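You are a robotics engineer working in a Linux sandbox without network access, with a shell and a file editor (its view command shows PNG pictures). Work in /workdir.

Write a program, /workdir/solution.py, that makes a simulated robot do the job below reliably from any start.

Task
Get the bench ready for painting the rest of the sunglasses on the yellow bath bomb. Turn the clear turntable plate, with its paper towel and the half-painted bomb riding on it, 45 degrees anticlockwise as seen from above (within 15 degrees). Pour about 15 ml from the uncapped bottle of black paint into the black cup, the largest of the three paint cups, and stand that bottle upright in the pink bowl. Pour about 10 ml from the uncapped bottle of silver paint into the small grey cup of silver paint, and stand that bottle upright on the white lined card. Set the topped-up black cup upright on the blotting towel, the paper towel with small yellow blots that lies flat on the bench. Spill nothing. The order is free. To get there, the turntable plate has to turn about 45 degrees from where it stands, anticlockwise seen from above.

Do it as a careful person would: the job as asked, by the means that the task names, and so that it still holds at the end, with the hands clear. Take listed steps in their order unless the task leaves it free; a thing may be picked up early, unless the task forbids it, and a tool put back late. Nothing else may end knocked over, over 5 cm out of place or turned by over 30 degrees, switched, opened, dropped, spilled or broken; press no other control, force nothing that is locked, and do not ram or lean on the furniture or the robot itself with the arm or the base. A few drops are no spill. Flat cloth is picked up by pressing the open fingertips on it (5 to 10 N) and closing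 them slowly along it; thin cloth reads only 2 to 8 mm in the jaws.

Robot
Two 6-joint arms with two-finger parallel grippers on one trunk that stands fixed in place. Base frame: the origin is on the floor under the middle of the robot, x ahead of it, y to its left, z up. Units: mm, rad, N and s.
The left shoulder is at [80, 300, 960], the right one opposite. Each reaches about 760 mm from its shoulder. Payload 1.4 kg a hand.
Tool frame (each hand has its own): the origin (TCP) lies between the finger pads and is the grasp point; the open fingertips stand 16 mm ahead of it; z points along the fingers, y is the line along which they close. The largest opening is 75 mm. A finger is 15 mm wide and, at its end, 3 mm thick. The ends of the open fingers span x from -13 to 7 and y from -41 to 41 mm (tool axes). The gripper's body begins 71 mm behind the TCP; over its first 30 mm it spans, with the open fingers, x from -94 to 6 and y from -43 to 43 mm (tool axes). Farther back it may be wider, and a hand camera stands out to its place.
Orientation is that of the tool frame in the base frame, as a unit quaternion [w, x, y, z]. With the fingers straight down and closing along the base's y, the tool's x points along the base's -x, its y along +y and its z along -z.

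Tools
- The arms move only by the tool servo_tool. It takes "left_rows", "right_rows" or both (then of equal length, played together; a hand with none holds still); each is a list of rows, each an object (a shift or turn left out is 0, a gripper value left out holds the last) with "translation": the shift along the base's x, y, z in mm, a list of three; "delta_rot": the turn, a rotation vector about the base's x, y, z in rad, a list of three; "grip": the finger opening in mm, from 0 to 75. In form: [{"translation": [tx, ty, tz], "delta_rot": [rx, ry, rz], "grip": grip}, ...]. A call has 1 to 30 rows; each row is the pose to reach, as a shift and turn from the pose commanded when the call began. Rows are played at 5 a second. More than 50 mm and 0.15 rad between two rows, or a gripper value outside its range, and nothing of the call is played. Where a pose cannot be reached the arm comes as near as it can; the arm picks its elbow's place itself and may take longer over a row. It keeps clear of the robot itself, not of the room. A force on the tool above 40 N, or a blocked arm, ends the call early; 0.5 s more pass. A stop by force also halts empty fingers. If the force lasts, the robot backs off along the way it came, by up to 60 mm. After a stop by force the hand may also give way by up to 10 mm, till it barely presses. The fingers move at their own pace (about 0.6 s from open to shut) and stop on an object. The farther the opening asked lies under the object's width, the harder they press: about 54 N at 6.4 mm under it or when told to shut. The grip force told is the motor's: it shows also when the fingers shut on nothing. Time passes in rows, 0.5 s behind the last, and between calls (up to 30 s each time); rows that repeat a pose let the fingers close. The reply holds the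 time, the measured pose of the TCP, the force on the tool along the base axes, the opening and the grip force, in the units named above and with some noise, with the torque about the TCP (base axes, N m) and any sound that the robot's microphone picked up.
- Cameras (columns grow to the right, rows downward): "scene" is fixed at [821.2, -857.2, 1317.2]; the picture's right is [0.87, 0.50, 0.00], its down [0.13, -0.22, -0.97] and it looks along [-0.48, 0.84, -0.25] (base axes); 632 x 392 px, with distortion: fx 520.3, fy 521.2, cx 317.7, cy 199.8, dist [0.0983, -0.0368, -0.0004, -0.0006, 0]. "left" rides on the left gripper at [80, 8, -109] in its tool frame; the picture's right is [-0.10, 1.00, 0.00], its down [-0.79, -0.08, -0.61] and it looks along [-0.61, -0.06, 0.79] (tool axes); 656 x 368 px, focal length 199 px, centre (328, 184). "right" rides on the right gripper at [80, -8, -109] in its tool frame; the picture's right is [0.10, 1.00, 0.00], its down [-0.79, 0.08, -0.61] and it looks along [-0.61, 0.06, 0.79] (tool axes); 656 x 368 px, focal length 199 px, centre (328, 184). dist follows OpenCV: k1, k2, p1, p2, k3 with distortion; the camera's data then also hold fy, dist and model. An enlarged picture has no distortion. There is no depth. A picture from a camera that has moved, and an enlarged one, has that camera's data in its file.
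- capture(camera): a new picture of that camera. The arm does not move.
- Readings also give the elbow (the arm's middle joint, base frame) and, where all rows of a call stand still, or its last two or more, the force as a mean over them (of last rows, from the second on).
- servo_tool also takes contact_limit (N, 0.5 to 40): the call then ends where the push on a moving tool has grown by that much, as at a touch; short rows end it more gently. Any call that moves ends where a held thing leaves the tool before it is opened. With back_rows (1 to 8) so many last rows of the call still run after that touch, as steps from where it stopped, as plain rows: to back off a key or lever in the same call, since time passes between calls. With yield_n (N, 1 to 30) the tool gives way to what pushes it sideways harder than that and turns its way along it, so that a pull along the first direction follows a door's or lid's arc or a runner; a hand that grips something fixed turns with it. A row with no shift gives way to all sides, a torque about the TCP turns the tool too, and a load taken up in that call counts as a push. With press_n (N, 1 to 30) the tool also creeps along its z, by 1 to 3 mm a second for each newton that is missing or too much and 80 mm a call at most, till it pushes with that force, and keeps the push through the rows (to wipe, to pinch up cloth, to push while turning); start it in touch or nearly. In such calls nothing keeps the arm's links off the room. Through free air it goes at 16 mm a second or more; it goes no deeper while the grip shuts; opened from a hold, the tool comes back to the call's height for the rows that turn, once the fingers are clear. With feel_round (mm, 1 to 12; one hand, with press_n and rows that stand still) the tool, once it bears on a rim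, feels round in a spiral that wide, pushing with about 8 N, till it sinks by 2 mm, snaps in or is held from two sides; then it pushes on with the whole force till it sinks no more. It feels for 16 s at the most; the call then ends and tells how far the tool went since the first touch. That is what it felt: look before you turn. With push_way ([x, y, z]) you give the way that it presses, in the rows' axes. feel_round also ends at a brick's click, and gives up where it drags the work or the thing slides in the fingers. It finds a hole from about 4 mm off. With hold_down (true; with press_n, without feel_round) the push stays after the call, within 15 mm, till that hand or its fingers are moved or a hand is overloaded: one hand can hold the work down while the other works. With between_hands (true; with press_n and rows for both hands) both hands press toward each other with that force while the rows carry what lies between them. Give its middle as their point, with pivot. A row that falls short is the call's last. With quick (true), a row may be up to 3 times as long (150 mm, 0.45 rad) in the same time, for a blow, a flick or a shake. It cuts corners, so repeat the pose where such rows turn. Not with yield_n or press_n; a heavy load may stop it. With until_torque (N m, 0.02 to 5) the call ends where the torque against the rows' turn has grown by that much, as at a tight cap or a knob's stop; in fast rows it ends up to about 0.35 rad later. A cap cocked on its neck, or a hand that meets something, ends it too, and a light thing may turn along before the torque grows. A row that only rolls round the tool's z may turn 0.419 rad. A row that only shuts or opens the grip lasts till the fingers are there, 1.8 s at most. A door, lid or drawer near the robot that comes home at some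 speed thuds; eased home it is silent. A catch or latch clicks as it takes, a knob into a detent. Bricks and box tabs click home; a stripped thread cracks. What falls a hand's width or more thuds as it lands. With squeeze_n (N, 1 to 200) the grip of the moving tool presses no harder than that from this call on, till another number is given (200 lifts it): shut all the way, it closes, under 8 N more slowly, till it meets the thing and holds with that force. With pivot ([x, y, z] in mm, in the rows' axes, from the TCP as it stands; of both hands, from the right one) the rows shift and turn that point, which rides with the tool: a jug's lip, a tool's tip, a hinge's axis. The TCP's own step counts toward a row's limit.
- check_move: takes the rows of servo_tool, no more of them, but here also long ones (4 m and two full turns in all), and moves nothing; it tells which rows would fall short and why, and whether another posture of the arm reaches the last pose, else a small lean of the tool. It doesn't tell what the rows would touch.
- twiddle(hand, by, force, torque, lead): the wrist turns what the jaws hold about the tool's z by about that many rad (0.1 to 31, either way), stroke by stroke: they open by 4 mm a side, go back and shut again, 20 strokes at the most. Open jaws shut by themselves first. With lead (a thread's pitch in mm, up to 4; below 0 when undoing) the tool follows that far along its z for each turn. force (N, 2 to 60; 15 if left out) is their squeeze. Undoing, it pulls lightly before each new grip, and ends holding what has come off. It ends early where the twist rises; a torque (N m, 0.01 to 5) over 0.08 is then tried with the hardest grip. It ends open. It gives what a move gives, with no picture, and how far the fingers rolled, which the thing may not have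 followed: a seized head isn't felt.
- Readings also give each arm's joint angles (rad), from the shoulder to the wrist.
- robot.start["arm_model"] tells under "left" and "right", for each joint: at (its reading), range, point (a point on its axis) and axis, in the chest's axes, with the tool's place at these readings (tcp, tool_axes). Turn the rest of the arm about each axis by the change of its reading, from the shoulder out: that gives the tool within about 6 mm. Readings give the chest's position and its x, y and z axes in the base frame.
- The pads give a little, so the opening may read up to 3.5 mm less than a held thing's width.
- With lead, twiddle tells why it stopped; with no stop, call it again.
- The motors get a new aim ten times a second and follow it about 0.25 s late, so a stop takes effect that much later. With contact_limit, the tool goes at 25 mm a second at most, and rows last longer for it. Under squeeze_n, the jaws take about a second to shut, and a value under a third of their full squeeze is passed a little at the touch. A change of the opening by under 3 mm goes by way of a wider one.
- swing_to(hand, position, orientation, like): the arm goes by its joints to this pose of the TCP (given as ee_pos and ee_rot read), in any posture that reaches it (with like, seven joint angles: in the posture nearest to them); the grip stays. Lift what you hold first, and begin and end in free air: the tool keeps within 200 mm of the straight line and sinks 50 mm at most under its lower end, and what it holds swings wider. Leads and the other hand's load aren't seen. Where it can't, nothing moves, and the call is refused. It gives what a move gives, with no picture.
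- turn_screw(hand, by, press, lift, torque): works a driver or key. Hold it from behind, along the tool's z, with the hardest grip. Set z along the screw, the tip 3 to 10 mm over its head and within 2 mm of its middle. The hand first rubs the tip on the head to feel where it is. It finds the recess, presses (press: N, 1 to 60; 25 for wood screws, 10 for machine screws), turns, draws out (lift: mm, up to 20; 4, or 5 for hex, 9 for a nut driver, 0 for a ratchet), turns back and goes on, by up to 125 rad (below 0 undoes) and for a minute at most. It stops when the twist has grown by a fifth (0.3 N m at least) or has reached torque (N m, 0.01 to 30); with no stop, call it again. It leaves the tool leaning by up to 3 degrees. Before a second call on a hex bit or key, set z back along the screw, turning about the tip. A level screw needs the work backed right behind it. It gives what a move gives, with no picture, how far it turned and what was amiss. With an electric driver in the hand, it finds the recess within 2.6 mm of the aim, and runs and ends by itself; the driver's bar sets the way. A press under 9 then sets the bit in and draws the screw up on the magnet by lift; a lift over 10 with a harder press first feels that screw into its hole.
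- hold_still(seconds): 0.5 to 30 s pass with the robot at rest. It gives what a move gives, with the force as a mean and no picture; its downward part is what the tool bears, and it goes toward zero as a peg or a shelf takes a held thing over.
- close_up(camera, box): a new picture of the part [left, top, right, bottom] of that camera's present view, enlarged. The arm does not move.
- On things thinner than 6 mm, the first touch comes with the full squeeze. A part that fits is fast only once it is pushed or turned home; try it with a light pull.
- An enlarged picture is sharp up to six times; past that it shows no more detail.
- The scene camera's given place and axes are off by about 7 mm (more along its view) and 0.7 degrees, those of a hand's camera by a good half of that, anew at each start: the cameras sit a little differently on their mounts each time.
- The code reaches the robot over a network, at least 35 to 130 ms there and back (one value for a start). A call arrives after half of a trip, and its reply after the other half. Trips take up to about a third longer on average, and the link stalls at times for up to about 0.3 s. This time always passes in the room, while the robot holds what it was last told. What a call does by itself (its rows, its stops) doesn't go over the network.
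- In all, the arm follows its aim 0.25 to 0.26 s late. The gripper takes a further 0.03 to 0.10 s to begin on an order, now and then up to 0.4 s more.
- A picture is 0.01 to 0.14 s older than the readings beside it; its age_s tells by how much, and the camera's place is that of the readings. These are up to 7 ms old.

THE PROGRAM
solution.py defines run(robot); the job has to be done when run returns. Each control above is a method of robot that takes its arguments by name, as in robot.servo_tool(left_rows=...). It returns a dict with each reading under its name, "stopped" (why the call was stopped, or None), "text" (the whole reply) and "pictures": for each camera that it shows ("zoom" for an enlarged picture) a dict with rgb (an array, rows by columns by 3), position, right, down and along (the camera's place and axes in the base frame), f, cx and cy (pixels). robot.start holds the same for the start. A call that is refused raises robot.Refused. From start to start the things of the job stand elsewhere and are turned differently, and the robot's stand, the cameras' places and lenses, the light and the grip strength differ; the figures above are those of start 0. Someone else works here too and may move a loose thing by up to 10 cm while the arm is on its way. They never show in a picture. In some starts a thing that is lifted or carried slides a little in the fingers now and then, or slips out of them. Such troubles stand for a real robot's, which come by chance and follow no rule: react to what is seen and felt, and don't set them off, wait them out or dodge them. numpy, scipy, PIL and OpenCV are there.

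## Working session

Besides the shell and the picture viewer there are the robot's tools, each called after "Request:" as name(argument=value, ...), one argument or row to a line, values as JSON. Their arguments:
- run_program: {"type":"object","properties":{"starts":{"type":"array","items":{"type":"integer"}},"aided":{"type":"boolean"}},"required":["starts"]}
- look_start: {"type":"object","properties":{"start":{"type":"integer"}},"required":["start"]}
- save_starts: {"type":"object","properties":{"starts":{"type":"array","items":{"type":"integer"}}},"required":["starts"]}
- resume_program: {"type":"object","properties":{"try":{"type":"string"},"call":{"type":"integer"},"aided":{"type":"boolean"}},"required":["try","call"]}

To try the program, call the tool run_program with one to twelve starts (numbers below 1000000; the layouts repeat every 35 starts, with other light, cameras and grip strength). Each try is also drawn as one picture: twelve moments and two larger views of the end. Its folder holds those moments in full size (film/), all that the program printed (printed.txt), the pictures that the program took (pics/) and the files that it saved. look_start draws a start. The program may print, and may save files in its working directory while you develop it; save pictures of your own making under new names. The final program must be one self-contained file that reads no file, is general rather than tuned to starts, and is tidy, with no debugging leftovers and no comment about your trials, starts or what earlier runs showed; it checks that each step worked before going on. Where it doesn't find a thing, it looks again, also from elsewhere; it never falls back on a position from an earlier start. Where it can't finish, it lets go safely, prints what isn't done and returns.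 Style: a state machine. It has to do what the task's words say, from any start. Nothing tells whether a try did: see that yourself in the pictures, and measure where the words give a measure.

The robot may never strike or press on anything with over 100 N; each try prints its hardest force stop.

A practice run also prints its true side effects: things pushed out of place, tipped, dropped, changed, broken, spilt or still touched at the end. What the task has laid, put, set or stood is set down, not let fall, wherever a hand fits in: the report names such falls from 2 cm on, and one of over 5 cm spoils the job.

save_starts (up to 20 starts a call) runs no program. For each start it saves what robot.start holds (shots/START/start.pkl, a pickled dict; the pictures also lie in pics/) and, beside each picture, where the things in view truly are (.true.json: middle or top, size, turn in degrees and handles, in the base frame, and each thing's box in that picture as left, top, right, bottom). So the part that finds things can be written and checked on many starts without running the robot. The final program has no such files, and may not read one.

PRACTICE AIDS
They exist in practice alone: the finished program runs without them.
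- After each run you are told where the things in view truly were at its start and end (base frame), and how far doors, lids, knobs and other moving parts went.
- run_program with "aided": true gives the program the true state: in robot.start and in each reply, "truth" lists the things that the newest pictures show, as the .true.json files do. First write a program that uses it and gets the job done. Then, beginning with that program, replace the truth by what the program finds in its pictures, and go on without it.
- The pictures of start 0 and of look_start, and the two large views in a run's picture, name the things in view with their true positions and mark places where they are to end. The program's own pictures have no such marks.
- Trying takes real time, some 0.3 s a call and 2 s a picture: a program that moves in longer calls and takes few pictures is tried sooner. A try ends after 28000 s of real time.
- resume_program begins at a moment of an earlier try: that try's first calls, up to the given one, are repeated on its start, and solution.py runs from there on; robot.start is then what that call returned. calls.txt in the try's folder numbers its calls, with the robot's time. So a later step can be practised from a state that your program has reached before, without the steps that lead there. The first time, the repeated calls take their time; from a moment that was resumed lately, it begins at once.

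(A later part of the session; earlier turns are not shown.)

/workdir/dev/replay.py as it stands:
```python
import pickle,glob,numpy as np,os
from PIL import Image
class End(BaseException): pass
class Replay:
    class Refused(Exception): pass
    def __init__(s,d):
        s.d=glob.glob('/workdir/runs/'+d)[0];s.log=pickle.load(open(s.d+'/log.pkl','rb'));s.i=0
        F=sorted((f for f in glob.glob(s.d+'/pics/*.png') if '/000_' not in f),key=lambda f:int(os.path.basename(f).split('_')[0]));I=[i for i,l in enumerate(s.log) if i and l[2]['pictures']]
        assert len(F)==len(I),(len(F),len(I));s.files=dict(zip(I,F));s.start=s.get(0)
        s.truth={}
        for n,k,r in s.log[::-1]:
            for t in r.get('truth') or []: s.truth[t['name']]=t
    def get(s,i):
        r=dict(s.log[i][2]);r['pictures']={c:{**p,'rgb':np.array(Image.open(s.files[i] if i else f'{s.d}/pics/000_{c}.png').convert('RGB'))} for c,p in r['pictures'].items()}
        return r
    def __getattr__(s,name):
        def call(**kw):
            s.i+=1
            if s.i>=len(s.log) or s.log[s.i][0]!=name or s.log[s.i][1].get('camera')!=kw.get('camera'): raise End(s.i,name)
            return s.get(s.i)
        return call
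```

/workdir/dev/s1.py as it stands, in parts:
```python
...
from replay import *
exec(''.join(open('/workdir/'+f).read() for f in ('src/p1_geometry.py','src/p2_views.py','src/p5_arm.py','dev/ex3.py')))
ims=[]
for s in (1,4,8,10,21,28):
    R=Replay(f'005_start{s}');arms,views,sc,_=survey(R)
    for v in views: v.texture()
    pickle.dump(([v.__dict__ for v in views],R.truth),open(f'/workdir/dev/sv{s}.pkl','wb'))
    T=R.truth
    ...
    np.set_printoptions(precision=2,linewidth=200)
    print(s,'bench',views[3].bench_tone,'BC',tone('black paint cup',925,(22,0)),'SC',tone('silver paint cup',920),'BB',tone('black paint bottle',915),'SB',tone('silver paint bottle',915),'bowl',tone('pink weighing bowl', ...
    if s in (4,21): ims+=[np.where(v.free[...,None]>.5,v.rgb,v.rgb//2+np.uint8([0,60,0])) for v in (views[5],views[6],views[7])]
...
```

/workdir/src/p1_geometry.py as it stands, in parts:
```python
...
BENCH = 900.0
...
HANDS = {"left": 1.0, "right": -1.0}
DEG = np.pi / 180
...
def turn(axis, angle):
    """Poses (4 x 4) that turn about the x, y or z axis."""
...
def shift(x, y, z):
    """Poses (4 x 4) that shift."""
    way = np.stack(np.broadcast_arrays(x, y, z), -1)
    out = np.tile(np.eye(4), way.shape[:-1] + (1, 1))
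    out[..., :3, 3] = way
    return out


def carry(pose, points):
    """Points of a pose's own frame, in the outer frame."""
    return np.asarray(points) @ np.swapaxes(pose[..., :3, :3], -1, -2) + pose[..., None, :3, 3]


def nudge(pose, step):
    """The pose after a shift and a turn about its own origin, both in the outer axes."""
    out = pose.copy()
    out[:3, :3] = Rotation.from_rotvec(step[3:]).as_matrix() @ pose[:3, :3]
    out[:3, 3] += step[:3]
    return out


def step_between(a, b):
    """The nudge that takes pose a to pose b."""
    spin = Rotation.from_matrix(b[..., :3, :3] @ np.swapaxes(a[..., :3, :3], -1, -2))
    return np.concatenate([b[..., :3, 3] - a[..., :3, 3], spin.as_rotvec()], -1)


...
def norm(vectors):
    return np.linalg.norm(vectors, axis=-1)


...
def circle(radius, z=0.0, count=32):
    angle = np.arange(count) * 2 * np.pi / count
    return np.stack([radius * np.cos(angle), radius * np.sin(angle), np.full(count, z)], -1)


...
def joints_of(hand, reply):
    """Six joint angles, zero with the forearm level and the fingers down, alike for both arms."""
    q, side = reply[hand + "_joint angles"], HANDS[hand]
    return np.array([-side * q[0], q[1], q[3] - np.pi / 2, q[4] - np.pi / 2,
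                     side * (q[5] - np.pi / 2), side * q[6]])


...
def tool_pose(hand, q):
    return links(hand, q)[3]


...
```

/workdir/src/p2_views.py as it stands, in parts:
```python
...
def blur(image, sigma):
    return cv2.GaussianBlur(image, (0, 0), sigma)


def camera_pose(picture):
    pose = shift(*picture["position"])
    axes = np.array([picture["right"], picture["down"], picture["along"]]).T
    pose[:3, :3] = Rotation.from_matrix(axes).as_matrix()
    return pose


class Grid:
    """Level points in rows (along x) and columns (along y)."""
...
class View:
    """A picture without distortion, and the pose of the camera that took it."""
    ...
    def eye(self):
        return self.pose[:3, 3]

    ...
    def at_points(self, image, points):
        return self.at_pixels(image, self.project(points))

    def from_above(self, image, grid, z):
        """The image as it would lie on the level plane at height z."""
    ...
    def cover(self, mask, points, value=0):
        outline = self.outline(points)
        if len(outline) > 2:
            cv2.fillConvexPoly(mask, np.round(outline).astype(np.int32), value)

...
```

View /workdir/v/a.png

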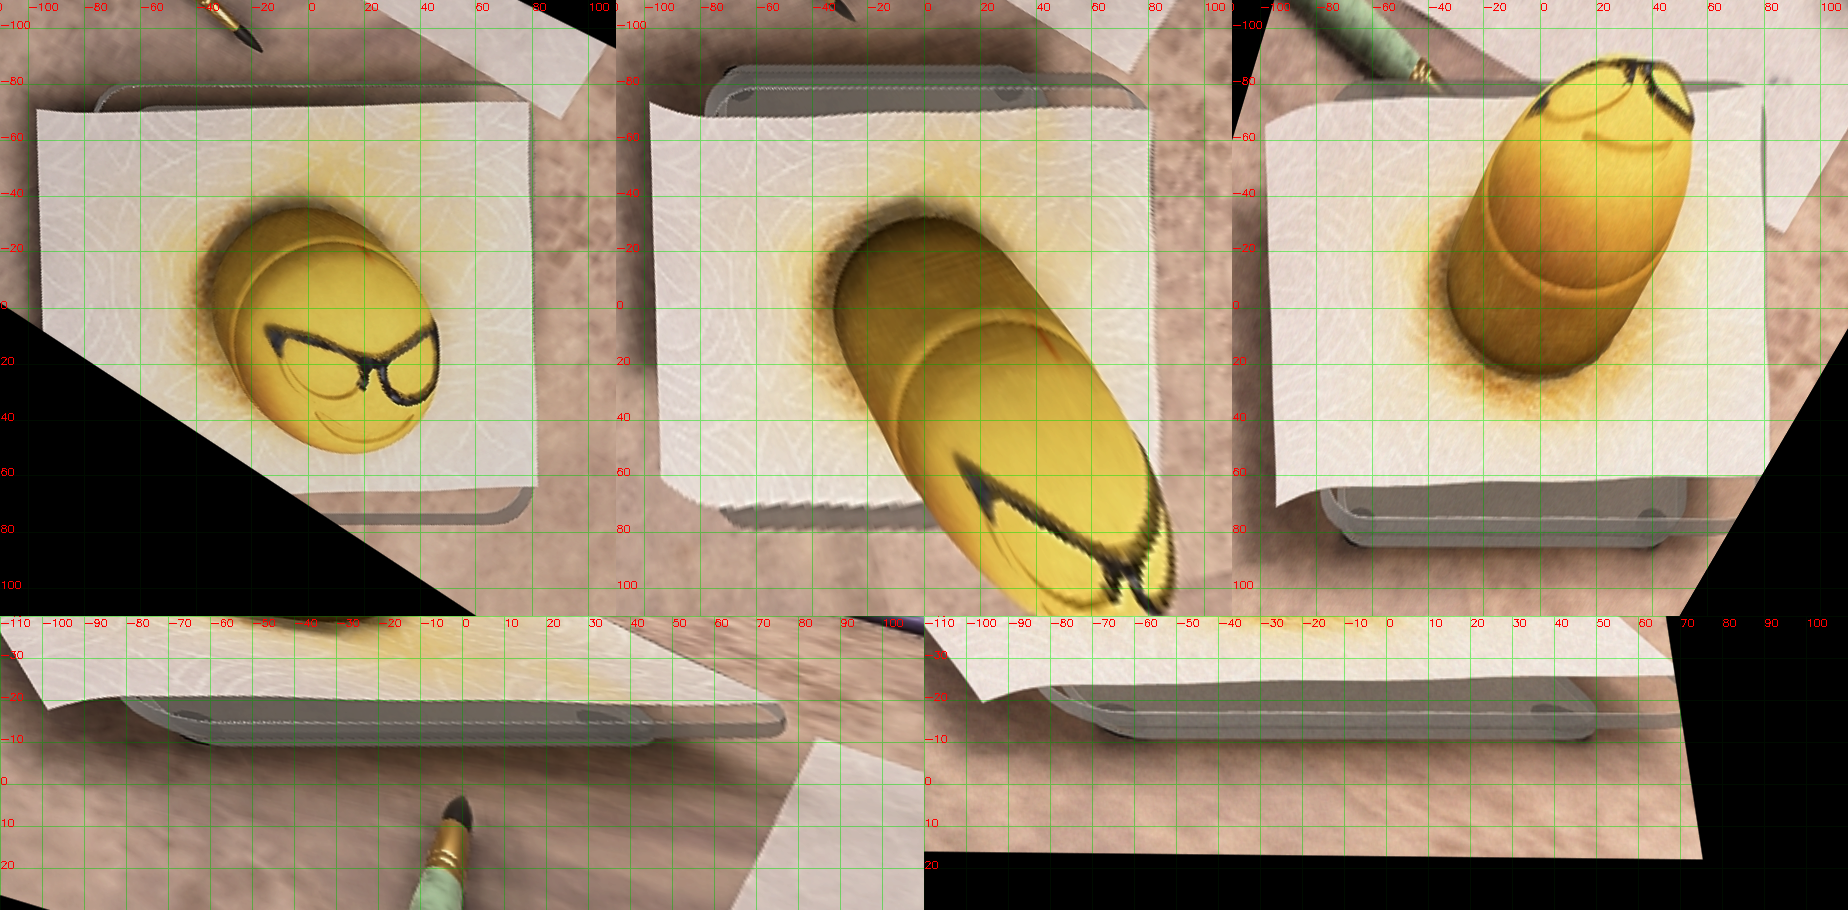

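```bash
cd /workdir; cat > src/p3_find.py <<'E'
# ---------------------------------------------------------------- finding things

# Weights on a view's tones (brightness, red over green, green over blue): 1 is a clear contrast.
GREY, WHITE, BRIGHT = (-1.5, -2.2, -2.2), (2.2, -3.0, -3.0), (6.0, 0.0, 0.0)
PAINT, PINK, YELLOW = (-2.5, -2.5, -2.5), (0.0, 8.0, -8.0), (0.0, 0.0, 3.0)


@dataclass
class Mark:
    """Points at one height with a tone: an outline if they have normals, else a patch."""
    points: np.ndarray
    tone: tuple
    normals: np.ndarray = None
    gap: float = 3.0
    weight: float = 1.0


def round_mark(radius, z, tone, gap=3.0, weight=1.0, facing=1):
    return Mark(circle(radius, z, 24), tone, circle(facing, 0, 24), gap, weight)


def oblong_mark(length, width, z, centre=(0, 0)):
    corners = np.array([(1, 1), (-1, 1), (-1, -1), (1, -1), (1, 1)]) * (length / 2, width / 2) + centre
    points = np.concatenate([np.linspace(a, b, 15)[1::2] for a, b in zip(corners, corners[1:])])
    normals = np.repeat([(0, 1, 0), (-1, 0, 0), (0, -1, 0), (1, 0, 0)], 7, 0)
    return Mark(np.c_[points, np.full(len(points), z)], WHITE, normals.astype(float), 6.0)


@dataclass
class Shape:
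    """What a kind of thing looks like. The first mark is the outline by which it is measured."""
    marks: list
    cell: float
    wall: tuple = ()
    hollow: bool = False
    sides: tuple = ()
    symmetry: float = 0.0

    @property
    def radius(self):
        return max(r for r, _ in self.wall) if self.wall else min(self.sides) / 2

    @property
    def height(self):
        return self.wall[-1][1]

    def skin(self):
        if self.wall:
            return np.concatenate([circle(r + 2, z, 16) for r, z in self.wall])
        return self.marks[0].points + 3 * self.marks[0].normals


def cup_shape(foot, rim, height):
    return Shape([round_mark(rim, height - 1, GREY), round_mark(foot, 1, GREY, weight=0.5),
                  Mark(circle(0.75 * rim, height - 1, 12), GREY, weight=0.5)],
                 2.0, ((foot, 0), (rim - 2, height - 2), (rim, height)))


BOTTLE = Shape([round_mark(13.4, 88, BRIGHT, 1.8), round_mark(10, 88, BRIGHT, 1.8, facing=-1),
                round_mark(18, 3, PAINT, weight=0.7), Mark(circle(10, 8, 8), PAINT, weight=0.7)],
               1.5, ((19, 0), (19, 70), (13.5, 85), (13.5, 89), (10.5, 90), (10.5, 103)))
BLACK_CUP, SILVER_CUP = cup_shape(22, 35.2, 36), cup_shape(18.5, 29.2, 27)
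BOWL = Shape([round_mark(58, 49, PINK, 4.0), Mark(circle(40, 49, 12), PINK)],
             3.0, ((22, 4), (38, 12), (49, 25), (55, 38), (58, 51)), hollow=True)
CARD = Shape([oblong_mark(127, 76, 1), Mark(circle(25, 1, 8), WHITE, weight=0.5)],
             4.0, sides=(127, 76), symmetry=np.pi)
BLOTTER = Shape([oblong_mark(230, 152, 0.5), Mark(circle(55, 0.5, 8), WHITE, weight=0.5)],
                4.0, sides=(230, 152), symmetry=np.pi)
# The turntable shows by its towel and the bomb. Its origin is the pivot; the towel overhangs along -x.
TURNTABLE = Shape([oblong_mark(175, 138, 18, (-10, 2.8)), Mark(circle(22, 32, 8), YELLOW, weight=0.5),
                   Mark(circle(34, 33, 24) + [-4, 4, 0], YELLOW, circle(1, 0, 24), 5.0, 0.5)],
                  4.0, sides=(152, 152), symmetry=2 * np.pi)


@dataclass
class Thing:
    name: str
    shape: Shape
    pose: np.ndarray

    @property
    def place(self):
        return self.pose[:3, 3]


def toned(view, tone):
    return (view.tones - view.bench_tone) @ np.array(tone, np.float32)


def likeness(shape, views, grid, foot=BENCH):
    """How well the shape fits the views at each grid point (0 to 1), and at which turn."""
    pad = int(max(norm(m.points[:, :2]).max() + m.gap for m in shape.marks) / grid.cell) + 2
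    rows, columns = grid.shape
    wide = Grid(grid.low - pad * grid.cell, grid.xy[-1, -1] + (pad + 1) * grid.cell, grid.cell)
    yaws = np.arange(0, shape.symmetry or 1e-3, 5 * DEG)
    total = np.zeros((len(yaws), rows, columns), np.float32)

    def window(image, point):
        i, j = np.round(point[:2] / grid.cell).astype(int) + pad
        return image[i:i + rows, j:j + columns]

    for mark in shape.marks:
        z = foot + mark.points[0, 2]
        layers = [(v.from_above(toned(v, mark.tone), wide, z), v.from_above(v.free, wide, z) > 0.99) for v in views]
        if shape.symmetry:
            count = sum(seen for _, seen in layers).astype(np.float32)
            layers = [(sum(np.clip(tone, -0.3, 2) * seen for tone, seen in layers) / np.maximum(count, 1), count > 0)]
        for score, yaw in zip(total, yaws):
            fit, shown = np.zeros((2, rows, columns), np.float32)
            gaps = 0 if mark.normals is None else mark.gap * mark.normals
            inner, outer = (carry(turn("z", yaw), mark.points + side * gaps) for side in (-1, 1))
            for (tone, seen), (a, b) in itertools.product(layers, zip(inner, outer)):
                both = window(seen, a) & window(seen, b)
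                contrast = window(tone, a) - (0 if mark.normals is None else window(tone, b))
                fit += np.clip(contrast, -0.5, 1) * both
                shown += both
            score += mark.weight * fit / (shown + len(inner) * (0.1 + 0.03 * len(layers)))
    return total.max(0) / sum(m.weight for m in shape.marks), yaws[total.argmax(0)]


def search(shape, views, low, high, taken=(), foot=BENCH):
    """The likeliest pose of the shape in a part of the bench, clear of the taken things, and its likeness."""
    grid = Grid(low, high, shape.cell)
    score, yaw = likeness(shape, views, grid, foot)
    for other in taken:
        score[norm(grid.xy - other.place[:2]) < 0.7 * (other.shape.radius + shape.radius)] = 0
    best = np.unravel_index(score.argmax(), score.shape)
    return shift(*grid.xy[best], foot) @ turn("z", yaw[best]), score[best]


def edge_offsets(view, image, points, normals, reach):
    """For each point, how far along its normal the image falls most, by how much, and if all that shows."""
    along = np.linspace(-reach - 1.5, reach + 1.5, 61)
    lines = points[:, None] + along[:, None] * normals[:, None]
    profile = view.at_points(image, lines)
    fall = -ndimage.gaussian_filter1d(profile, 2.0, axis=1, order=1)
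    span = int(1.5 / (along[1] - along[0]))
    at = span + fall[:, span:-span].argmax(1)
    rows = np.arange(len(at))
    return along[at], profile[rows, at - span] - profile[rows, at + span], view.at_points(view.free, lines).min(1) > 0.99


def refine(shape, views, pose):
    """Fits the shape's outline closely. Returns the pose, the share of the shown outline that
    agrees, and how many whole outlines' worth agree."""
    mark = shape.marks[0]
    images = [toned(view, mark.tone) for view in views]
    for reach, scale in ((mark.gap + 1.5, 1.5), (2.5, 0.5)):
        points, normals = carry(pose, mark.points), mark.normals @ pose[:3, :3].T
        moves = np.c_[normals[:, :2], np.cross(points - pose[:3, 3], normals)[:, 2] / 100]
        offsets, weights, shown = [], [], 0
        for view, image in zip(views, images):
            offset, contrast, seen = edge_offsets(view, image, points, normals, reach)
            across = norm(np.cross(points - view.eye, normals)) / norm(points - view.eye) ** 2
            sharp = np.minimum(view.f * across, 2.5)
            seen &= sharp > 0.3
            offsets.append(offset)
            weights.append(seen * (contrast > 0.25) * sharp)
            shown += seen.sum()
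        offsets, weights, moves = np.ravel(offsets), np.ravel(weights), np.tile(moves, (len(views), 1))
        step = np.zeros(3)
        for _ in range(8):
            trust = weights / (1 + ((offsets - moves @ step) / scale) ** 2)
            step = np.linalg.solve(moves.T * trust @ moves + 0.05 * np.eye(3), moves.T @ (trust * offsets))
        pose = nudge(pose, np.r_[step[:2], 0, 0, 0, step[2] / 100])
    agree = ((weights > 0) & (np.abs(offsets - moves @ step) < 0.35 * mark.gap + 0.2)).sum()
    return pose, agree / max(shown, 1), agree / len(points)


def paint_darkness(bottle, views):
    """How much darker than the bench the lower part of a bottle looks."""
    points = carry(bottle.pose, circle(8, 8, 8))[None]
    return -np.median(np.concatenate([(v.at_points(v.tones, points)[..., 0] - v.bench_tone[0])
                                      [v.at_points(v.free, points) > 0.99] for v in views]))


CLUTTER_GRID = Grid((200, -900), (930, 900), 6.0)
CLUTTER_LEVELS = BENCH + np.arange(0, 216, 6.0)


def find_clutter(views, things):
    """Cells above the bench that other objects may fill: no view sees through them to bare bench."""
    shape = CLUTTER_GRID.shape + CLUTTER_LEVELS.shape
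    empty, filled = np.zeros((2,) + shape)
    for view in views:
        off = blur(view.tones, 0.7) - view.bench_tone
        bare = (off[..., 0] > -0.6) & (off[..., 0] < 0.45) & (np.abs(off[..., 1:]).max(-1) < 0.07)
        other = view.free * ~bare
        bare = view.free * bare
        for thing in things:
            view.cover(other, carry(thing.pose, thing.shape.skin()))
            if thing.shape in (CARD, BLOTTER):
                view.cover(bare, carry(thing.pose, thing.shape.skin()), 1)
        for k, z in enumerate(CLUTTER_LEVELS):
            empty[..., k] += view.from_above(bare, CLUTTER_GRID, z)
            filled[..., k] += view.from_above(other, CLUTTER_GRID, z)
    cells = np.logical_and.accumulate((filled > 1.5) & (empty < 0.5 + 0.12 * filled), -1)
    front = np.argmax((empty[..., 0] > 2 * filled[..., 0] + 1).mean(1) > 0.6)
    cells[:front + 3] = False
    return cells


E
sed -i 's/^@dataclass$/@dataclass(eq=False)/' src/p3_find.py
cat > dev/f1.py <<'E'
import sys,time,pickle
from PIL import Image
exec(''.join(open('/workdir/'+f).read() for f in ('src/p1_geometry.py','src/p2_views.py','src/p3_find.py')))
np.set_printoptions(precision=1,suppress=True,linewidth=200)
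ims=[]
for s in (1,4,8,10,21,28):
    D,T=pickle.load(open(f'/workdir/dev/sv{s}.pkl','rb'));views=[]
    for d in D: v=View.__new__(View);v.__dict__=d;views.append(v)
    things=[];t0=time.time();print(s)
    for n,sh,lo,hi in (('turntable plate',TURNTABLE,600,900),('blotting paper towel',BLOTTER,550,900),('pink weighing bowl',BOWL,300,680),('batch card',CARD,300,680),('black paint cup',BLACK_CUP,300,680),('silver paint cup',SILVER_CUP,300,680),('bottle',BOTTLE,300,680),('bottle',BOTTLE,300,680)):
        p,sc=search(sh,views,(lo,-780),(hi,680),things);p,a,b=refine(sh,views,p);th=Thing(n,sh,p);things.append(th)
        if n=='bottle': n=min(('black paint bottle','silver paint bottle'),key=lambda k:norm(T[k]['centre'][:2]-p[:2,3]))
        m=sh.marks[0];o=[edge_offsets(v,toned(v,m.tone),carry(p,m.points),m.normals@p[:3,:3].T,3) for v in views];o=np.concatenate([x[0][(x[1]>.3)&x[2]] for x in o])
        print('  %-22s %.2f agree %.2f %.1f'%(n,sc,a,b),p[:2,3]-T[n]['centre'][:2],'off %.1f'%np.median(o),('dark %.2f'%paint_darkness(th,views)) if sh is BOTTLE else round(np.arctan2(p[1,0],p[0,0])/DEG,1) if sh.symmetry else '')
    c=find_clutter(views,things);print(round(time.time()-t0))
    ims.append(cv2.applyColorMap((c.sum(-1)*7).astype('u1')[::-1,::-1].repeat(2,0).repeat(2,1),cv2.COLORMAP_TURBO)[...,::-1])
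Image.fromarray(np.vstack([np.hstack(ims[i:i+2]) for i in (0,2,4)])).save('/workdir/v/a.png')
E
python3 dev/f1.py
```

```text
1
  turntable plate        0.73 agree 0.98 4.2 [-15.2 -22.4] off 0.6 30.8
  blotting paper towel   0.67 agree 0.90 4.3 [ -8.8 -19.6] off -0.3 -1.9
  pink weighing bowl     0.75 agree 0.57 2.5 [-8.7 -8.1] off 0.1 
  batch card             0.85 agree 0.89 3.4 [-21.6 -12.9] off 0.8 160.4
  black paint cup        0.69 agree 0.60 3.6 [-12.8 -13.2] off -0.6 
  silver paint cup       0.59 agree 0.66 3.6 [-16.1 -13.4] off -0.2 
  black paint bottle     0.54 agree 0.58 3.6 [ -8.5 -15.1] off 0.5 dark 0.56
  silver paint bottle    0.51 agree 0.72 2.9 [-18.8 -12.6] off 0.1 dark 0.29
4
4
  turntable plate        0.72 agree 0.82 4.4 [-3.2  5.8] off 0.9 33.2
  blotting paper towel   0.70 agree 0.92 4.8 [-3.5  7.4] off -0.2 0.4
  pink weighing bowl     0.79 agree 0.62 2.5 [-5.   3.3] off 0.6 
  batch card             0.88 agree 0.93 6.9 [0.5 1.1] off 0.8 164.0
  black paint cup        0.69 agree 0.58 3.7 [-4.9  4.6] off -0.8 
  silver paint cup       0.58 agree 0.68 4.3 [-2.3  3.2] off -0.3 
  silver paint bottle    0.60 agree 0.64 4.7 [-0.   2.8] off 0.5 dark 0.43
  black paint bottle     0.57 agree 0.65 3.8 [-6.1  4.7] off 0.5 dark 0.78
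3
8
  turntable plate        0.75 agree 0.97 5.0 [3.8 0.3] off 0.4 32.3
  blotting paper towel   0.70 agree 0.92 3.9 [6.4 1.1] off -0.6 -0.5
  pink weighing bowl     0.75 agree 0.65 2.1 [5.  0.9] off 0.3 
  batch card             0.87 agree 0.98 6.2 [5.9 1.7] off 0.3 59.7
  black paint cup        0.62 agree 0.48 2.3 [5.7 1.8] off -1.2 
  silver paint cup       0.58 agree 0.64 4.2 [5.1 1.1] off -0.3 
  black paint bottle     0.62 agree 0.61 3.6 [ 5.6 -0.1] off 0.5 dark 0.91
  silver paint bottle    0.55 agree 0.55 3.4 [4.8 1. ] off 0.5 dark 0.37
3
10
  turntable plate        0.73 agree 0.85 3.9 [2.  1.2] off 0.6 32.6
  blotting paper towel   0.72 agree 0.93 4.3 [2.8 1.2] off -0.5 -0.4
  pink weighing bowl     0.78 agree 0.60 3.4 [0.8 1.2] off 0.6 
  batch card             0.85 agree 0.91 8.0 [3.  0.8] off 0.5 173.7
  black paint cup        0.69 agree 0.67 4.9 [1.8 0.9] off -0.3 
  silver paint cup       0.59 agree 0.60 3.9 [2.1 0.6] off 0.1 
  black paint bottle     0.60 agree 0.73 4.9 [1.6 0.4] off 0.3 dark 0.82
  silver paint bottle    0.59 agree 0.69 5.2 [2.7 0.6] off 0.3 dark 0.42
4
21
  turntable plate        0.75 agree 0.87 4.6 [8.4 5.7] off 0.3 32.9
  blotting paper towel   0.75 agree 0.93 4.6 [8.2 5.1] off -0.6 0.0
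  pink weighing bowl     0.78 agree 0.61 3.4 [7.5 4.1] off 0.5 
  batch card             0.88 agree 0.94 7.5 [10.8  4.1] off 0.3 167.5
  black paint cup        0.66 agree 0.60 3.9 [8.2 3.3] off -0.3 
  silver paint cup       0.61 agree 0.65 3.6 [9.1 3.4] off 0.1 
  silver paint bottle    0.64 agree 0.77 4.9 [9.  4.1] off 0.1 dark 0.44
  black paint bottle     0.64 agree 0.67 4.5 [6.6 3.6] off 0.3 dark 0.81
4
28
  turntable plate        0.71 agree 0.94 4.2 [-8.   9.5] off 0.9 33.2
  blotting paper towel   0.67 agree 0.97 4.1 [-8.7 10.8] off -0.2 0.4
  pink weighing bowl     0.79 agree 0.50 2.5 [-11.6   7.6] off 0.8 
  batch card             0.88 agree 0.94 7.2 [-7.2  5. ] off 0.8 4.6
  black paint cup        0.69 agree 0.66 5.3 [-9.4  7.2] off -0.2 
  silver paint cup       0.59 agree 0.60 4.1 [-8.7  6.1] off 0.1 
  silver paint bottle    0.56 agree 0.66 4.2 [-7.4  6.4] off 0.5 dark 0.27
  black paint bottle     0.55 agree 0.59 2.4 [-9.5  8.5] off 0.3 dark 0.41
4
```

View /workdir/v/a.png

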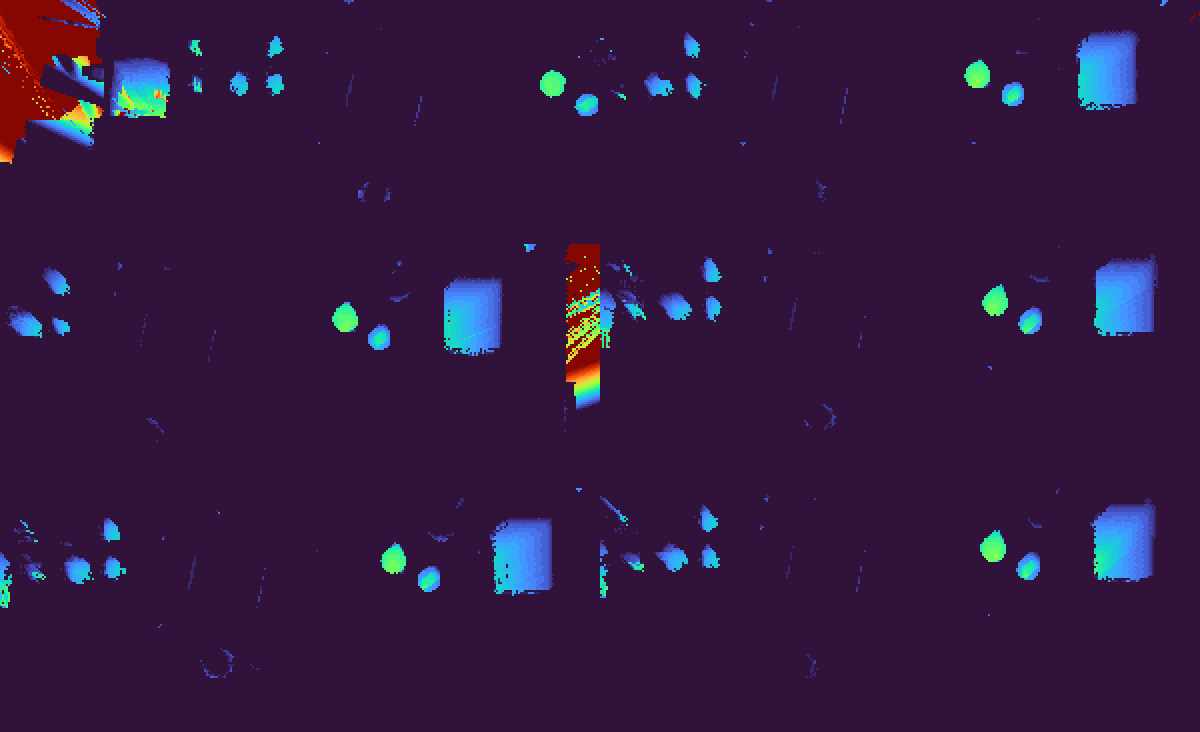

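```bash
cd /workdir; cat > dev/f2.py <<'E'
import sys,time,pickle,os
sys.path[:0]=['/workdir/dev']
exec(''.join(open('/workdir/'+f).read() for f in ('src/p1_geometry.py','src/p2_views.py','src/p3_find.py')))
from replay import *
np.set_printoptions(precision=1,suppress=True,linewidth=200)
if not os.path.exists('/workdir/dev/cal.pkl'):
  out=[]
  for s in (1,4,8,10,21,28):
    D,T=pickle.load(open(f'/workdir/dev/sv{s}.pkl','rb'));views=[]
    for d in D: v=View.__new__(View);v.__dict__=d;views.append(v)
    things=[];A=[];B=[]
    for n,sh,lo,hi in (('blotting paper towel',BLOTTER,550,900),('pink weighing bowl',BOWL,300,680),('batch card',CARD,300,680),('black paint cup',BLACK_CUP,300,680),('silver paint cup',SILVER_CUP,300,680),('bottle',BOTTLE,300,680),('bottle',BOTTLE,300,680)):
        p,sc=search(sh,views,(lo,-780),(hi,680),things);p,a,b=refine(sh,views,p);things.append(Thing(n,sh,p))
        if n=='bottle': n=min(('black paint bottle','silver paint bottle'),key=lambda k:norm(T[k]['centre'][:2]-p[:2,3]))
        A.append(complex(*p[:2,3]));B.append(complex(*T[n]['centre'][:2]))
    k,c=np.polyfit(A,B,1);print(s,'scale %.4f'%abs(k),'res',np.abs(np.polyval([k,c],A)-B))
    P=[]
    for v in views:
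        p=turn('z',np.angle(k))@v.pose;z=k*complex(*v.eye[:2])+c;p[:3,3]=z.real,z.imag,900+abs(k)*(v.eye[2]-900);P.append(p)
    R=Replay(f'005_start{s}');print('  scene',step_between(camera_pose(R.start['pictures']['scene']),P[2])/[1,1,1,DEG,DEG,DEG])
    del P[2],views[2]
    for i,h in enumerate(HANDS):
        m=np.linalg.inv(tool_pose(h,joints_of(h,R.start)))@camera_pose(R.start['pictures'][h])
        out.append((s,h,np.array([v.qs[i] for v in views[i::2]]),np.array(P[i::2]),m))
  pickle.dump(out,open('/workdir/dev/cal.pkl','wb'))
for base in (1e-3,15):
 for s,h,Q,P,m in pickle.load(open('/workdir/dev/cal.pkl','rb')):
    o=shift(60,300*HANDS[h],920)
    def f(x):
        B=nudge(o,x[12:18]*[1,1,1,DEG,DEG,0])@np.linalg.inv(o)
        e=step_between(B@tool_pose(h,Q+x[:6]*DEG)@nudge(m,x[6:12]*[1,1,1,DEG,DEG,DEG]),P)/np.repeat([1,.3*DEG],3)
        return np.r_[e.ravel(),x/np.repeat([3,3,8,.4,base,base/10],3)]
    r=least_squares(f,np.zeros(18));print(s,h[0],r.x[:6],r.x[6:9],r.x[12:17],'rms',r.fun[:-18].reshape(-1,6).std(0))
E
python3 dev/f2.py
```

```text
1 scale 0.9951 res [0.3 1.2 0.5 0.3 0.2 0.8 0.2]
  scene [  7.5   4.6 -10.9  -0.2  -0.6   0.4]
4 scale 0.9955 res [0.3 0.9 0.5 0.4 0.4 0.3 0.5]
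  scene [ 0.8 -1.   5.6 -0.   0.8  0.1]
8 scale 1.0006 res [1.  0.7 0.6 0.6 0.4 1.1 0.5]
  scene [-8.5  3.3 -1.8 -0.5  1.1  0.3]
10 scale 0.9990 res [0.7 1.  0.5 0.2 0.1 0.6 0.1]
  scene [-4.6  8.2 -4.4  0.5  0.3 -0.6]
21 scale 1.0007 res [0.6 0.8 0.6 0.3 0.1 0.2 0.6]
  scene [  5.3 -13.9   3.3  -0.   -0.1  -0.1]
28 scale 0.9939 res [0.1 0.3 0.3 0.1 0.2 0.3 0.1]
  scene [ 0.5 -1.9  3.6 -0.4  0.4  0.3]
1 l [-0.3 -1.1  2.1 -1.4  0.7  1.3] [ 1.2  0.9 -5.4] [-0. -0. -0.  0. -0.] rms [1.  1.8 1.  0.9 0.5 0.5]
1 r [ 0.1  3.8 -4.6  5.1 -0.3  2. ] [-5.8  1.   5.6] [ 0.  0.  0. -0.  0.] rms [1.5 4.3 1.9 1.6 0.5 0.5]
4 l [-0.4  1.7 -2.4  2.7  0.9 -0.6] [ 4.5 -4.6 -0.3] [ 0. -0.  0.  0.  0.] rms [0.8 2.2 1.  0.7 0.4 0.4]
4 r [ 2.  -0.1  0.8  0.1 -4.2  3.2] [ 0.  -1.1 -2.9] [-0.  0.  0. -0. -0.] rms [1.9 1.3 0.8 1.9 0.7 0.4]
8 l [-0.3 -1.3  2.  -1.6  1.4  3.3] [ 7.   2.2 -9.9] [-0. -0. -0. -0. -0.] rms [0.6 1.6 1.3 0.7 0.5 0.4]
8 r [-1.2 -0.7  1.7 -1.1  2.5 -4.4] [ 2.6 -4.  -5.7] [-0. -0. -0.  0. -0.] rms [1.4 2.1 0.8 1.9 0.6 0.4]
10 l [ 0.1 -0.2  0.6 -0.2 -0.2  0.1] [ 3.3 -0.8  1. ] [-0.  0. -0. -0. -0.] rms [0.2 0.7 0.3 1.  0.4 0.4]
10 r [ 0.  -0.4  0.8 -0.4 -0.1 -0.2] [-4.4  4.1  5.4] [-0. -0. -0. -0. -0.] rms [0.3 1.  0.6 0.9 0.4 0.5]
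21 l [ 0.2 -1.5  2.4 -2.  -0.5  0.4] [ 1.2 -1.2 -4.6] [-0. -0. -0.  0. -0.] rms [0.5 2.4 1.2 0.9 0.5 0.5]
21 r [-0.3 -2.5  4.  -3.6  0.5 -1. ] [ 2.2 -1.6 -1.4] [-0. -0. -0.  0. -0.] rms [1.3 3.4 2.1 0.7 0.6 0.5]
28 l [-0.9  3.8 -5.1  5.4  2.5  2.9] [-1.4  0.8  7.1] [ 0. -0.  0.  0.  0.] rms [1.8 4.4 1.9 0.9 0.7 0.2]
28 r [ 0.8  2.  -2.7  2.9 -2.2 -0.6] [ 2.4 -1.3  0.3] [0. 0. 0. 0. 0.] rms [0.6 1.9 1.6 1.1 0.4 0.4]
1 l [-0.1  0.6 -0.8  0.2  0.5  1.2] [ 0.7  0.9 -3.2] [-2.2 -1.5 -3.2  0.1 -0.7] rms [0.4 0.8 0.3 0.4 0.4 0.5]
1 r [-0.1  1.9 -3.8  7.1 -0.5  2.3] [-6.2  1.2  3.4] [ 17.4   3.5 -13.8   0.3  -0.8] rms [1.2 0.9 0.5 0.6 0.5 0.4]
4 l [-0.2  0.3 -0.6  2.7  0.8 -0.7] [ 4.5 -4.3 -1.9] [ 8.2 -1.1 -3.7  0.  -0.3] rms [0.4 0.6 0.4 0.5 0.4 0.4]
4 r [ 1.2  1.  -0.3  1.4 -3.8  3.8] [-0.8 -1.4 -1.2] [ 3.8  5.4 -4.4 -0.1 -1.4] rms [0.4 0.7 0.4 0.4 0.5 0.4]
8 l [-0.4  0.6 -1.6  0.6  1.4  3.4] [ 6.3  1.9 -7.6] [-2.6  0.8 -4.5  0.  -0.5] rms [0.3 0.5 0.3 0.4 0.5 0.4]
8 r [-0.7  1.2 -0.4  0.6  2.4 -4.8] [ 1.9 -3.7 -3.4] [ 1.6 -4.  -4.6 -0.1 -1.5] rms [0.5 0.7 0.4 0.3 0.4 0.4]
10 l [ 0.1  0.4 -0.2  0.6 -0.2  0.2] [ 3.  -0.7  1.8] [ 1.8  0.4 -2.6  0.  -0.7] rms [0.2 0.6 0.3 0.3 0.4 0.4]
10 r [ 0.   0.5 -0.3  0.4 -0.1 -0.1] [-4.8  4.1  6.5] [-0.2  0.  -1.6 -0.  -0.6] rms [0.3 0.6 0.4 0.3 0.4 0.5]
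21 l [ 0.2  0.6 -0.5 -0.5 -0.6  0.4] [ 0.6 -1.2 -1.9] [-4.3  0.1 -1.4  0.1 -0.7] rms [0.3 0.7 0.4 0.4 0.4 0.5]
21 r [ 0.   0.7 -1.  -1.2  0.4 -1.3] [ 1.4 -1.7  2.6] [-8.  -2.2 -2.8 -0.  -0.7] rms [0.4 0.6 0.4 0.4 0.4 0.5]
28 l [-0.3  1.  -2.4  5.7  2.5  2.4] [-1.3  1.4  4. ] [15.1 -5.2 -9.  -0.2 -0.2] rms [0.9 0.7 0.5 0.5 0.4 0.2]
28 r [ 0.8  0.8 -1.   3.1 -2.5 -0.5] [ 2.3 -1.  -0.8] [ 8.8  2.7 -4.2  0.5 -0.5] rms [0.5 0.6 0.4 0.4 0.4 0.3]
```

```bash
cd /workdir; ls -la . src dev runs; wc -l src/*
```

```text
.:
total 68
drwxr-xr-x  9 agent agent  4096 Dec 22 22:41 .
drwxr-xr-x 22 root  root   4096 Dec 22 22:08 ..
drwxr-xr-x  2 agent agent  4096 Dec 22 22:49 dev
drwxr-xr-x  2 agent agent  4096 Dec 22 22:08 pics
drwxr-xr-x 10 agent agent  4096 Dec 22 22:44 runs
drwxr-xr-x 37 agent agent  4096 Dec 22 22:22 shots
-rw-r--r--  1 agent agent 28239 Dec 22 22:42 solution.py
drwxr-xr-x  2 agent agent  4096 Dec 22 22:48 src
drwxr-xr-x  3 agent agent  4096 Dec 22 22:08 start0
drwxr-xr-x  2 agent agent  4096 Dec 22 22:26 v

dev:
total 506968
drwxr-xr-x 2 agent agent     4096 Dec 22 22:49 .
drwxr-xr-x 9 agent agent     4096 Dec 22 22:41 ..
-rw-r--r-- 1 agent agent 50311107 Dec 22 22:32 G.pkl
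-rw-r--r-- 1 agent agent    12534 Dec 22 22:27 V0.pkl
-rw-r--r-- 1 agent agent    20101 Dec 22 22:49 cal.pkl
-rw-r--r-- 1 agent agent     2349 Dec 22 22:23 ex1.py
-rw-r--r-- 1 agent agent     2925 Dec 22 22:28 ex2.py
-rw-r--r-- 1 agent agent     2019 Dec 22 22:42 ex3.py
-rw-r--r-- 1 agent agent     1634 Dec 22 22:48 f1.py
-rw-r--r-- 1 agent agent     2220 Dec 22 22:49 f2.py
-rw-r--r-- 1 agent agent     1731 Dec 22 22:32 g1.py
-rw-r--r-- 1 agent agent     1089 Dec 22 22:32 g2.py
-rw-r--r-- 1 agent agent      714 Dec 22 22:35 g3.py
-rw-r--r-- 1 agent agent      728 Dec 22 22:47 g4.py
-rw-r--r-- 1 agent agent     1592 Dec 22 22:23 kin.py
-rw-r--r-- 1 agent agent      879 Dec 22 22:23 kin0.py
-rw-r--r-- 1 agent agent     1069 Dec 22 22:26 o1.py
-rw-r--r-- 1 agent agent      861 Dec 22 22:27 o2.py
-rw-r--r-- 1 agent agent     2393 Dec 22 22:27 o3.py
-rw-r--r-- 1 agent agent     1019 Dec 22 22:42 rec.py
-rw-r--r-- 1 agent agent     4460 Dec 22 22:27 reg.py
-rw-r--r-- 1 agent agent     1106 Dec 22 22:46 replay.py
-rw-r--r-- 1 agent agent     1351 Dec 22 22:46 s1.py
-rw-r--r-- 1 agent agent 78112209 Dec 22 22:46 sv1.pkl
-rw-r--r-- 1 agent agent 78113013 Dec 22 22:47 sv10.pkl
-rw-r--r-- 1 agent agent 78113175 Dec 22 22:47 sv21.pkl
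-rw-r--r-- 1 agent agent 78112830 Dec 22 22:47 sv28.pkl
-rw-r--r-- 1 agent agent 78112993 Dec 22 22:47 sv4.pkl
-rw-r--r-- 1 agent agent 78112822 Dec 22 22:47 sv8.pkl
-rw-r--r-- 1 agent agent      747 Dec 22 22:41 tips.py
-rw-r--r-- 1 agent agent      604 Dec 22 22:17 tools_truth.py

runs:
total 40
drwxr-xr-x 10 agent agent 4096 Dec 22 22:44 .
drwxr-xr-x  9 agent agent 4096 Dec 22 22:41 ..
drwxr-xr-x  4 agent agent 4096 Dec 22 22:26 003_start0
drwxr-xr-x  4 agent agent 4096 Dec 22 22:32 004_start0
drwxr-xr-x  4 agent agent 4096 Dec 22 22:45 005_start1
drwxr-xr-x  4 agent agent 4096 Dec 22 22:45 005_start10
drwxr-xr-x  4 agent agent 4096 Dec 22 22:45 005_start21
drwxr-xr-x  4 agent agent 4096 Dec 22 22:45 005_start28
drwxr-xr-x  4 agent agent 4096 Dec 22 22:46 005_start4
drwxr-xr-x  4 agent agent 4096 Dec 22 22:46 005_start8

src:
total 48
drwxr-xr-x 2 agent agent  4096 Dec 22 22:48 .
drwxr-xr-x 9 agent agent  4096 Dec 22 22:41 ..
-rw-r--r-- 1 agent agent  7718 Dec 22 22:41 p1_geometry.py
-rw-r--r-- 1 agent agent 10606 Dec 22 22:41 p2_views.py
-rw-r--r-- 1 agent agent  9535 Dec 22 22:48 p3_find.py
-rw-r--r-- 1 agent agent  6877 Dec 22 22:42 p5_arm.py
  197 src/p1_geometry.py
  222 src/p2_views.py
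  202 src/p3_find.py
  156 src/p5_arm.py
  777 total
```

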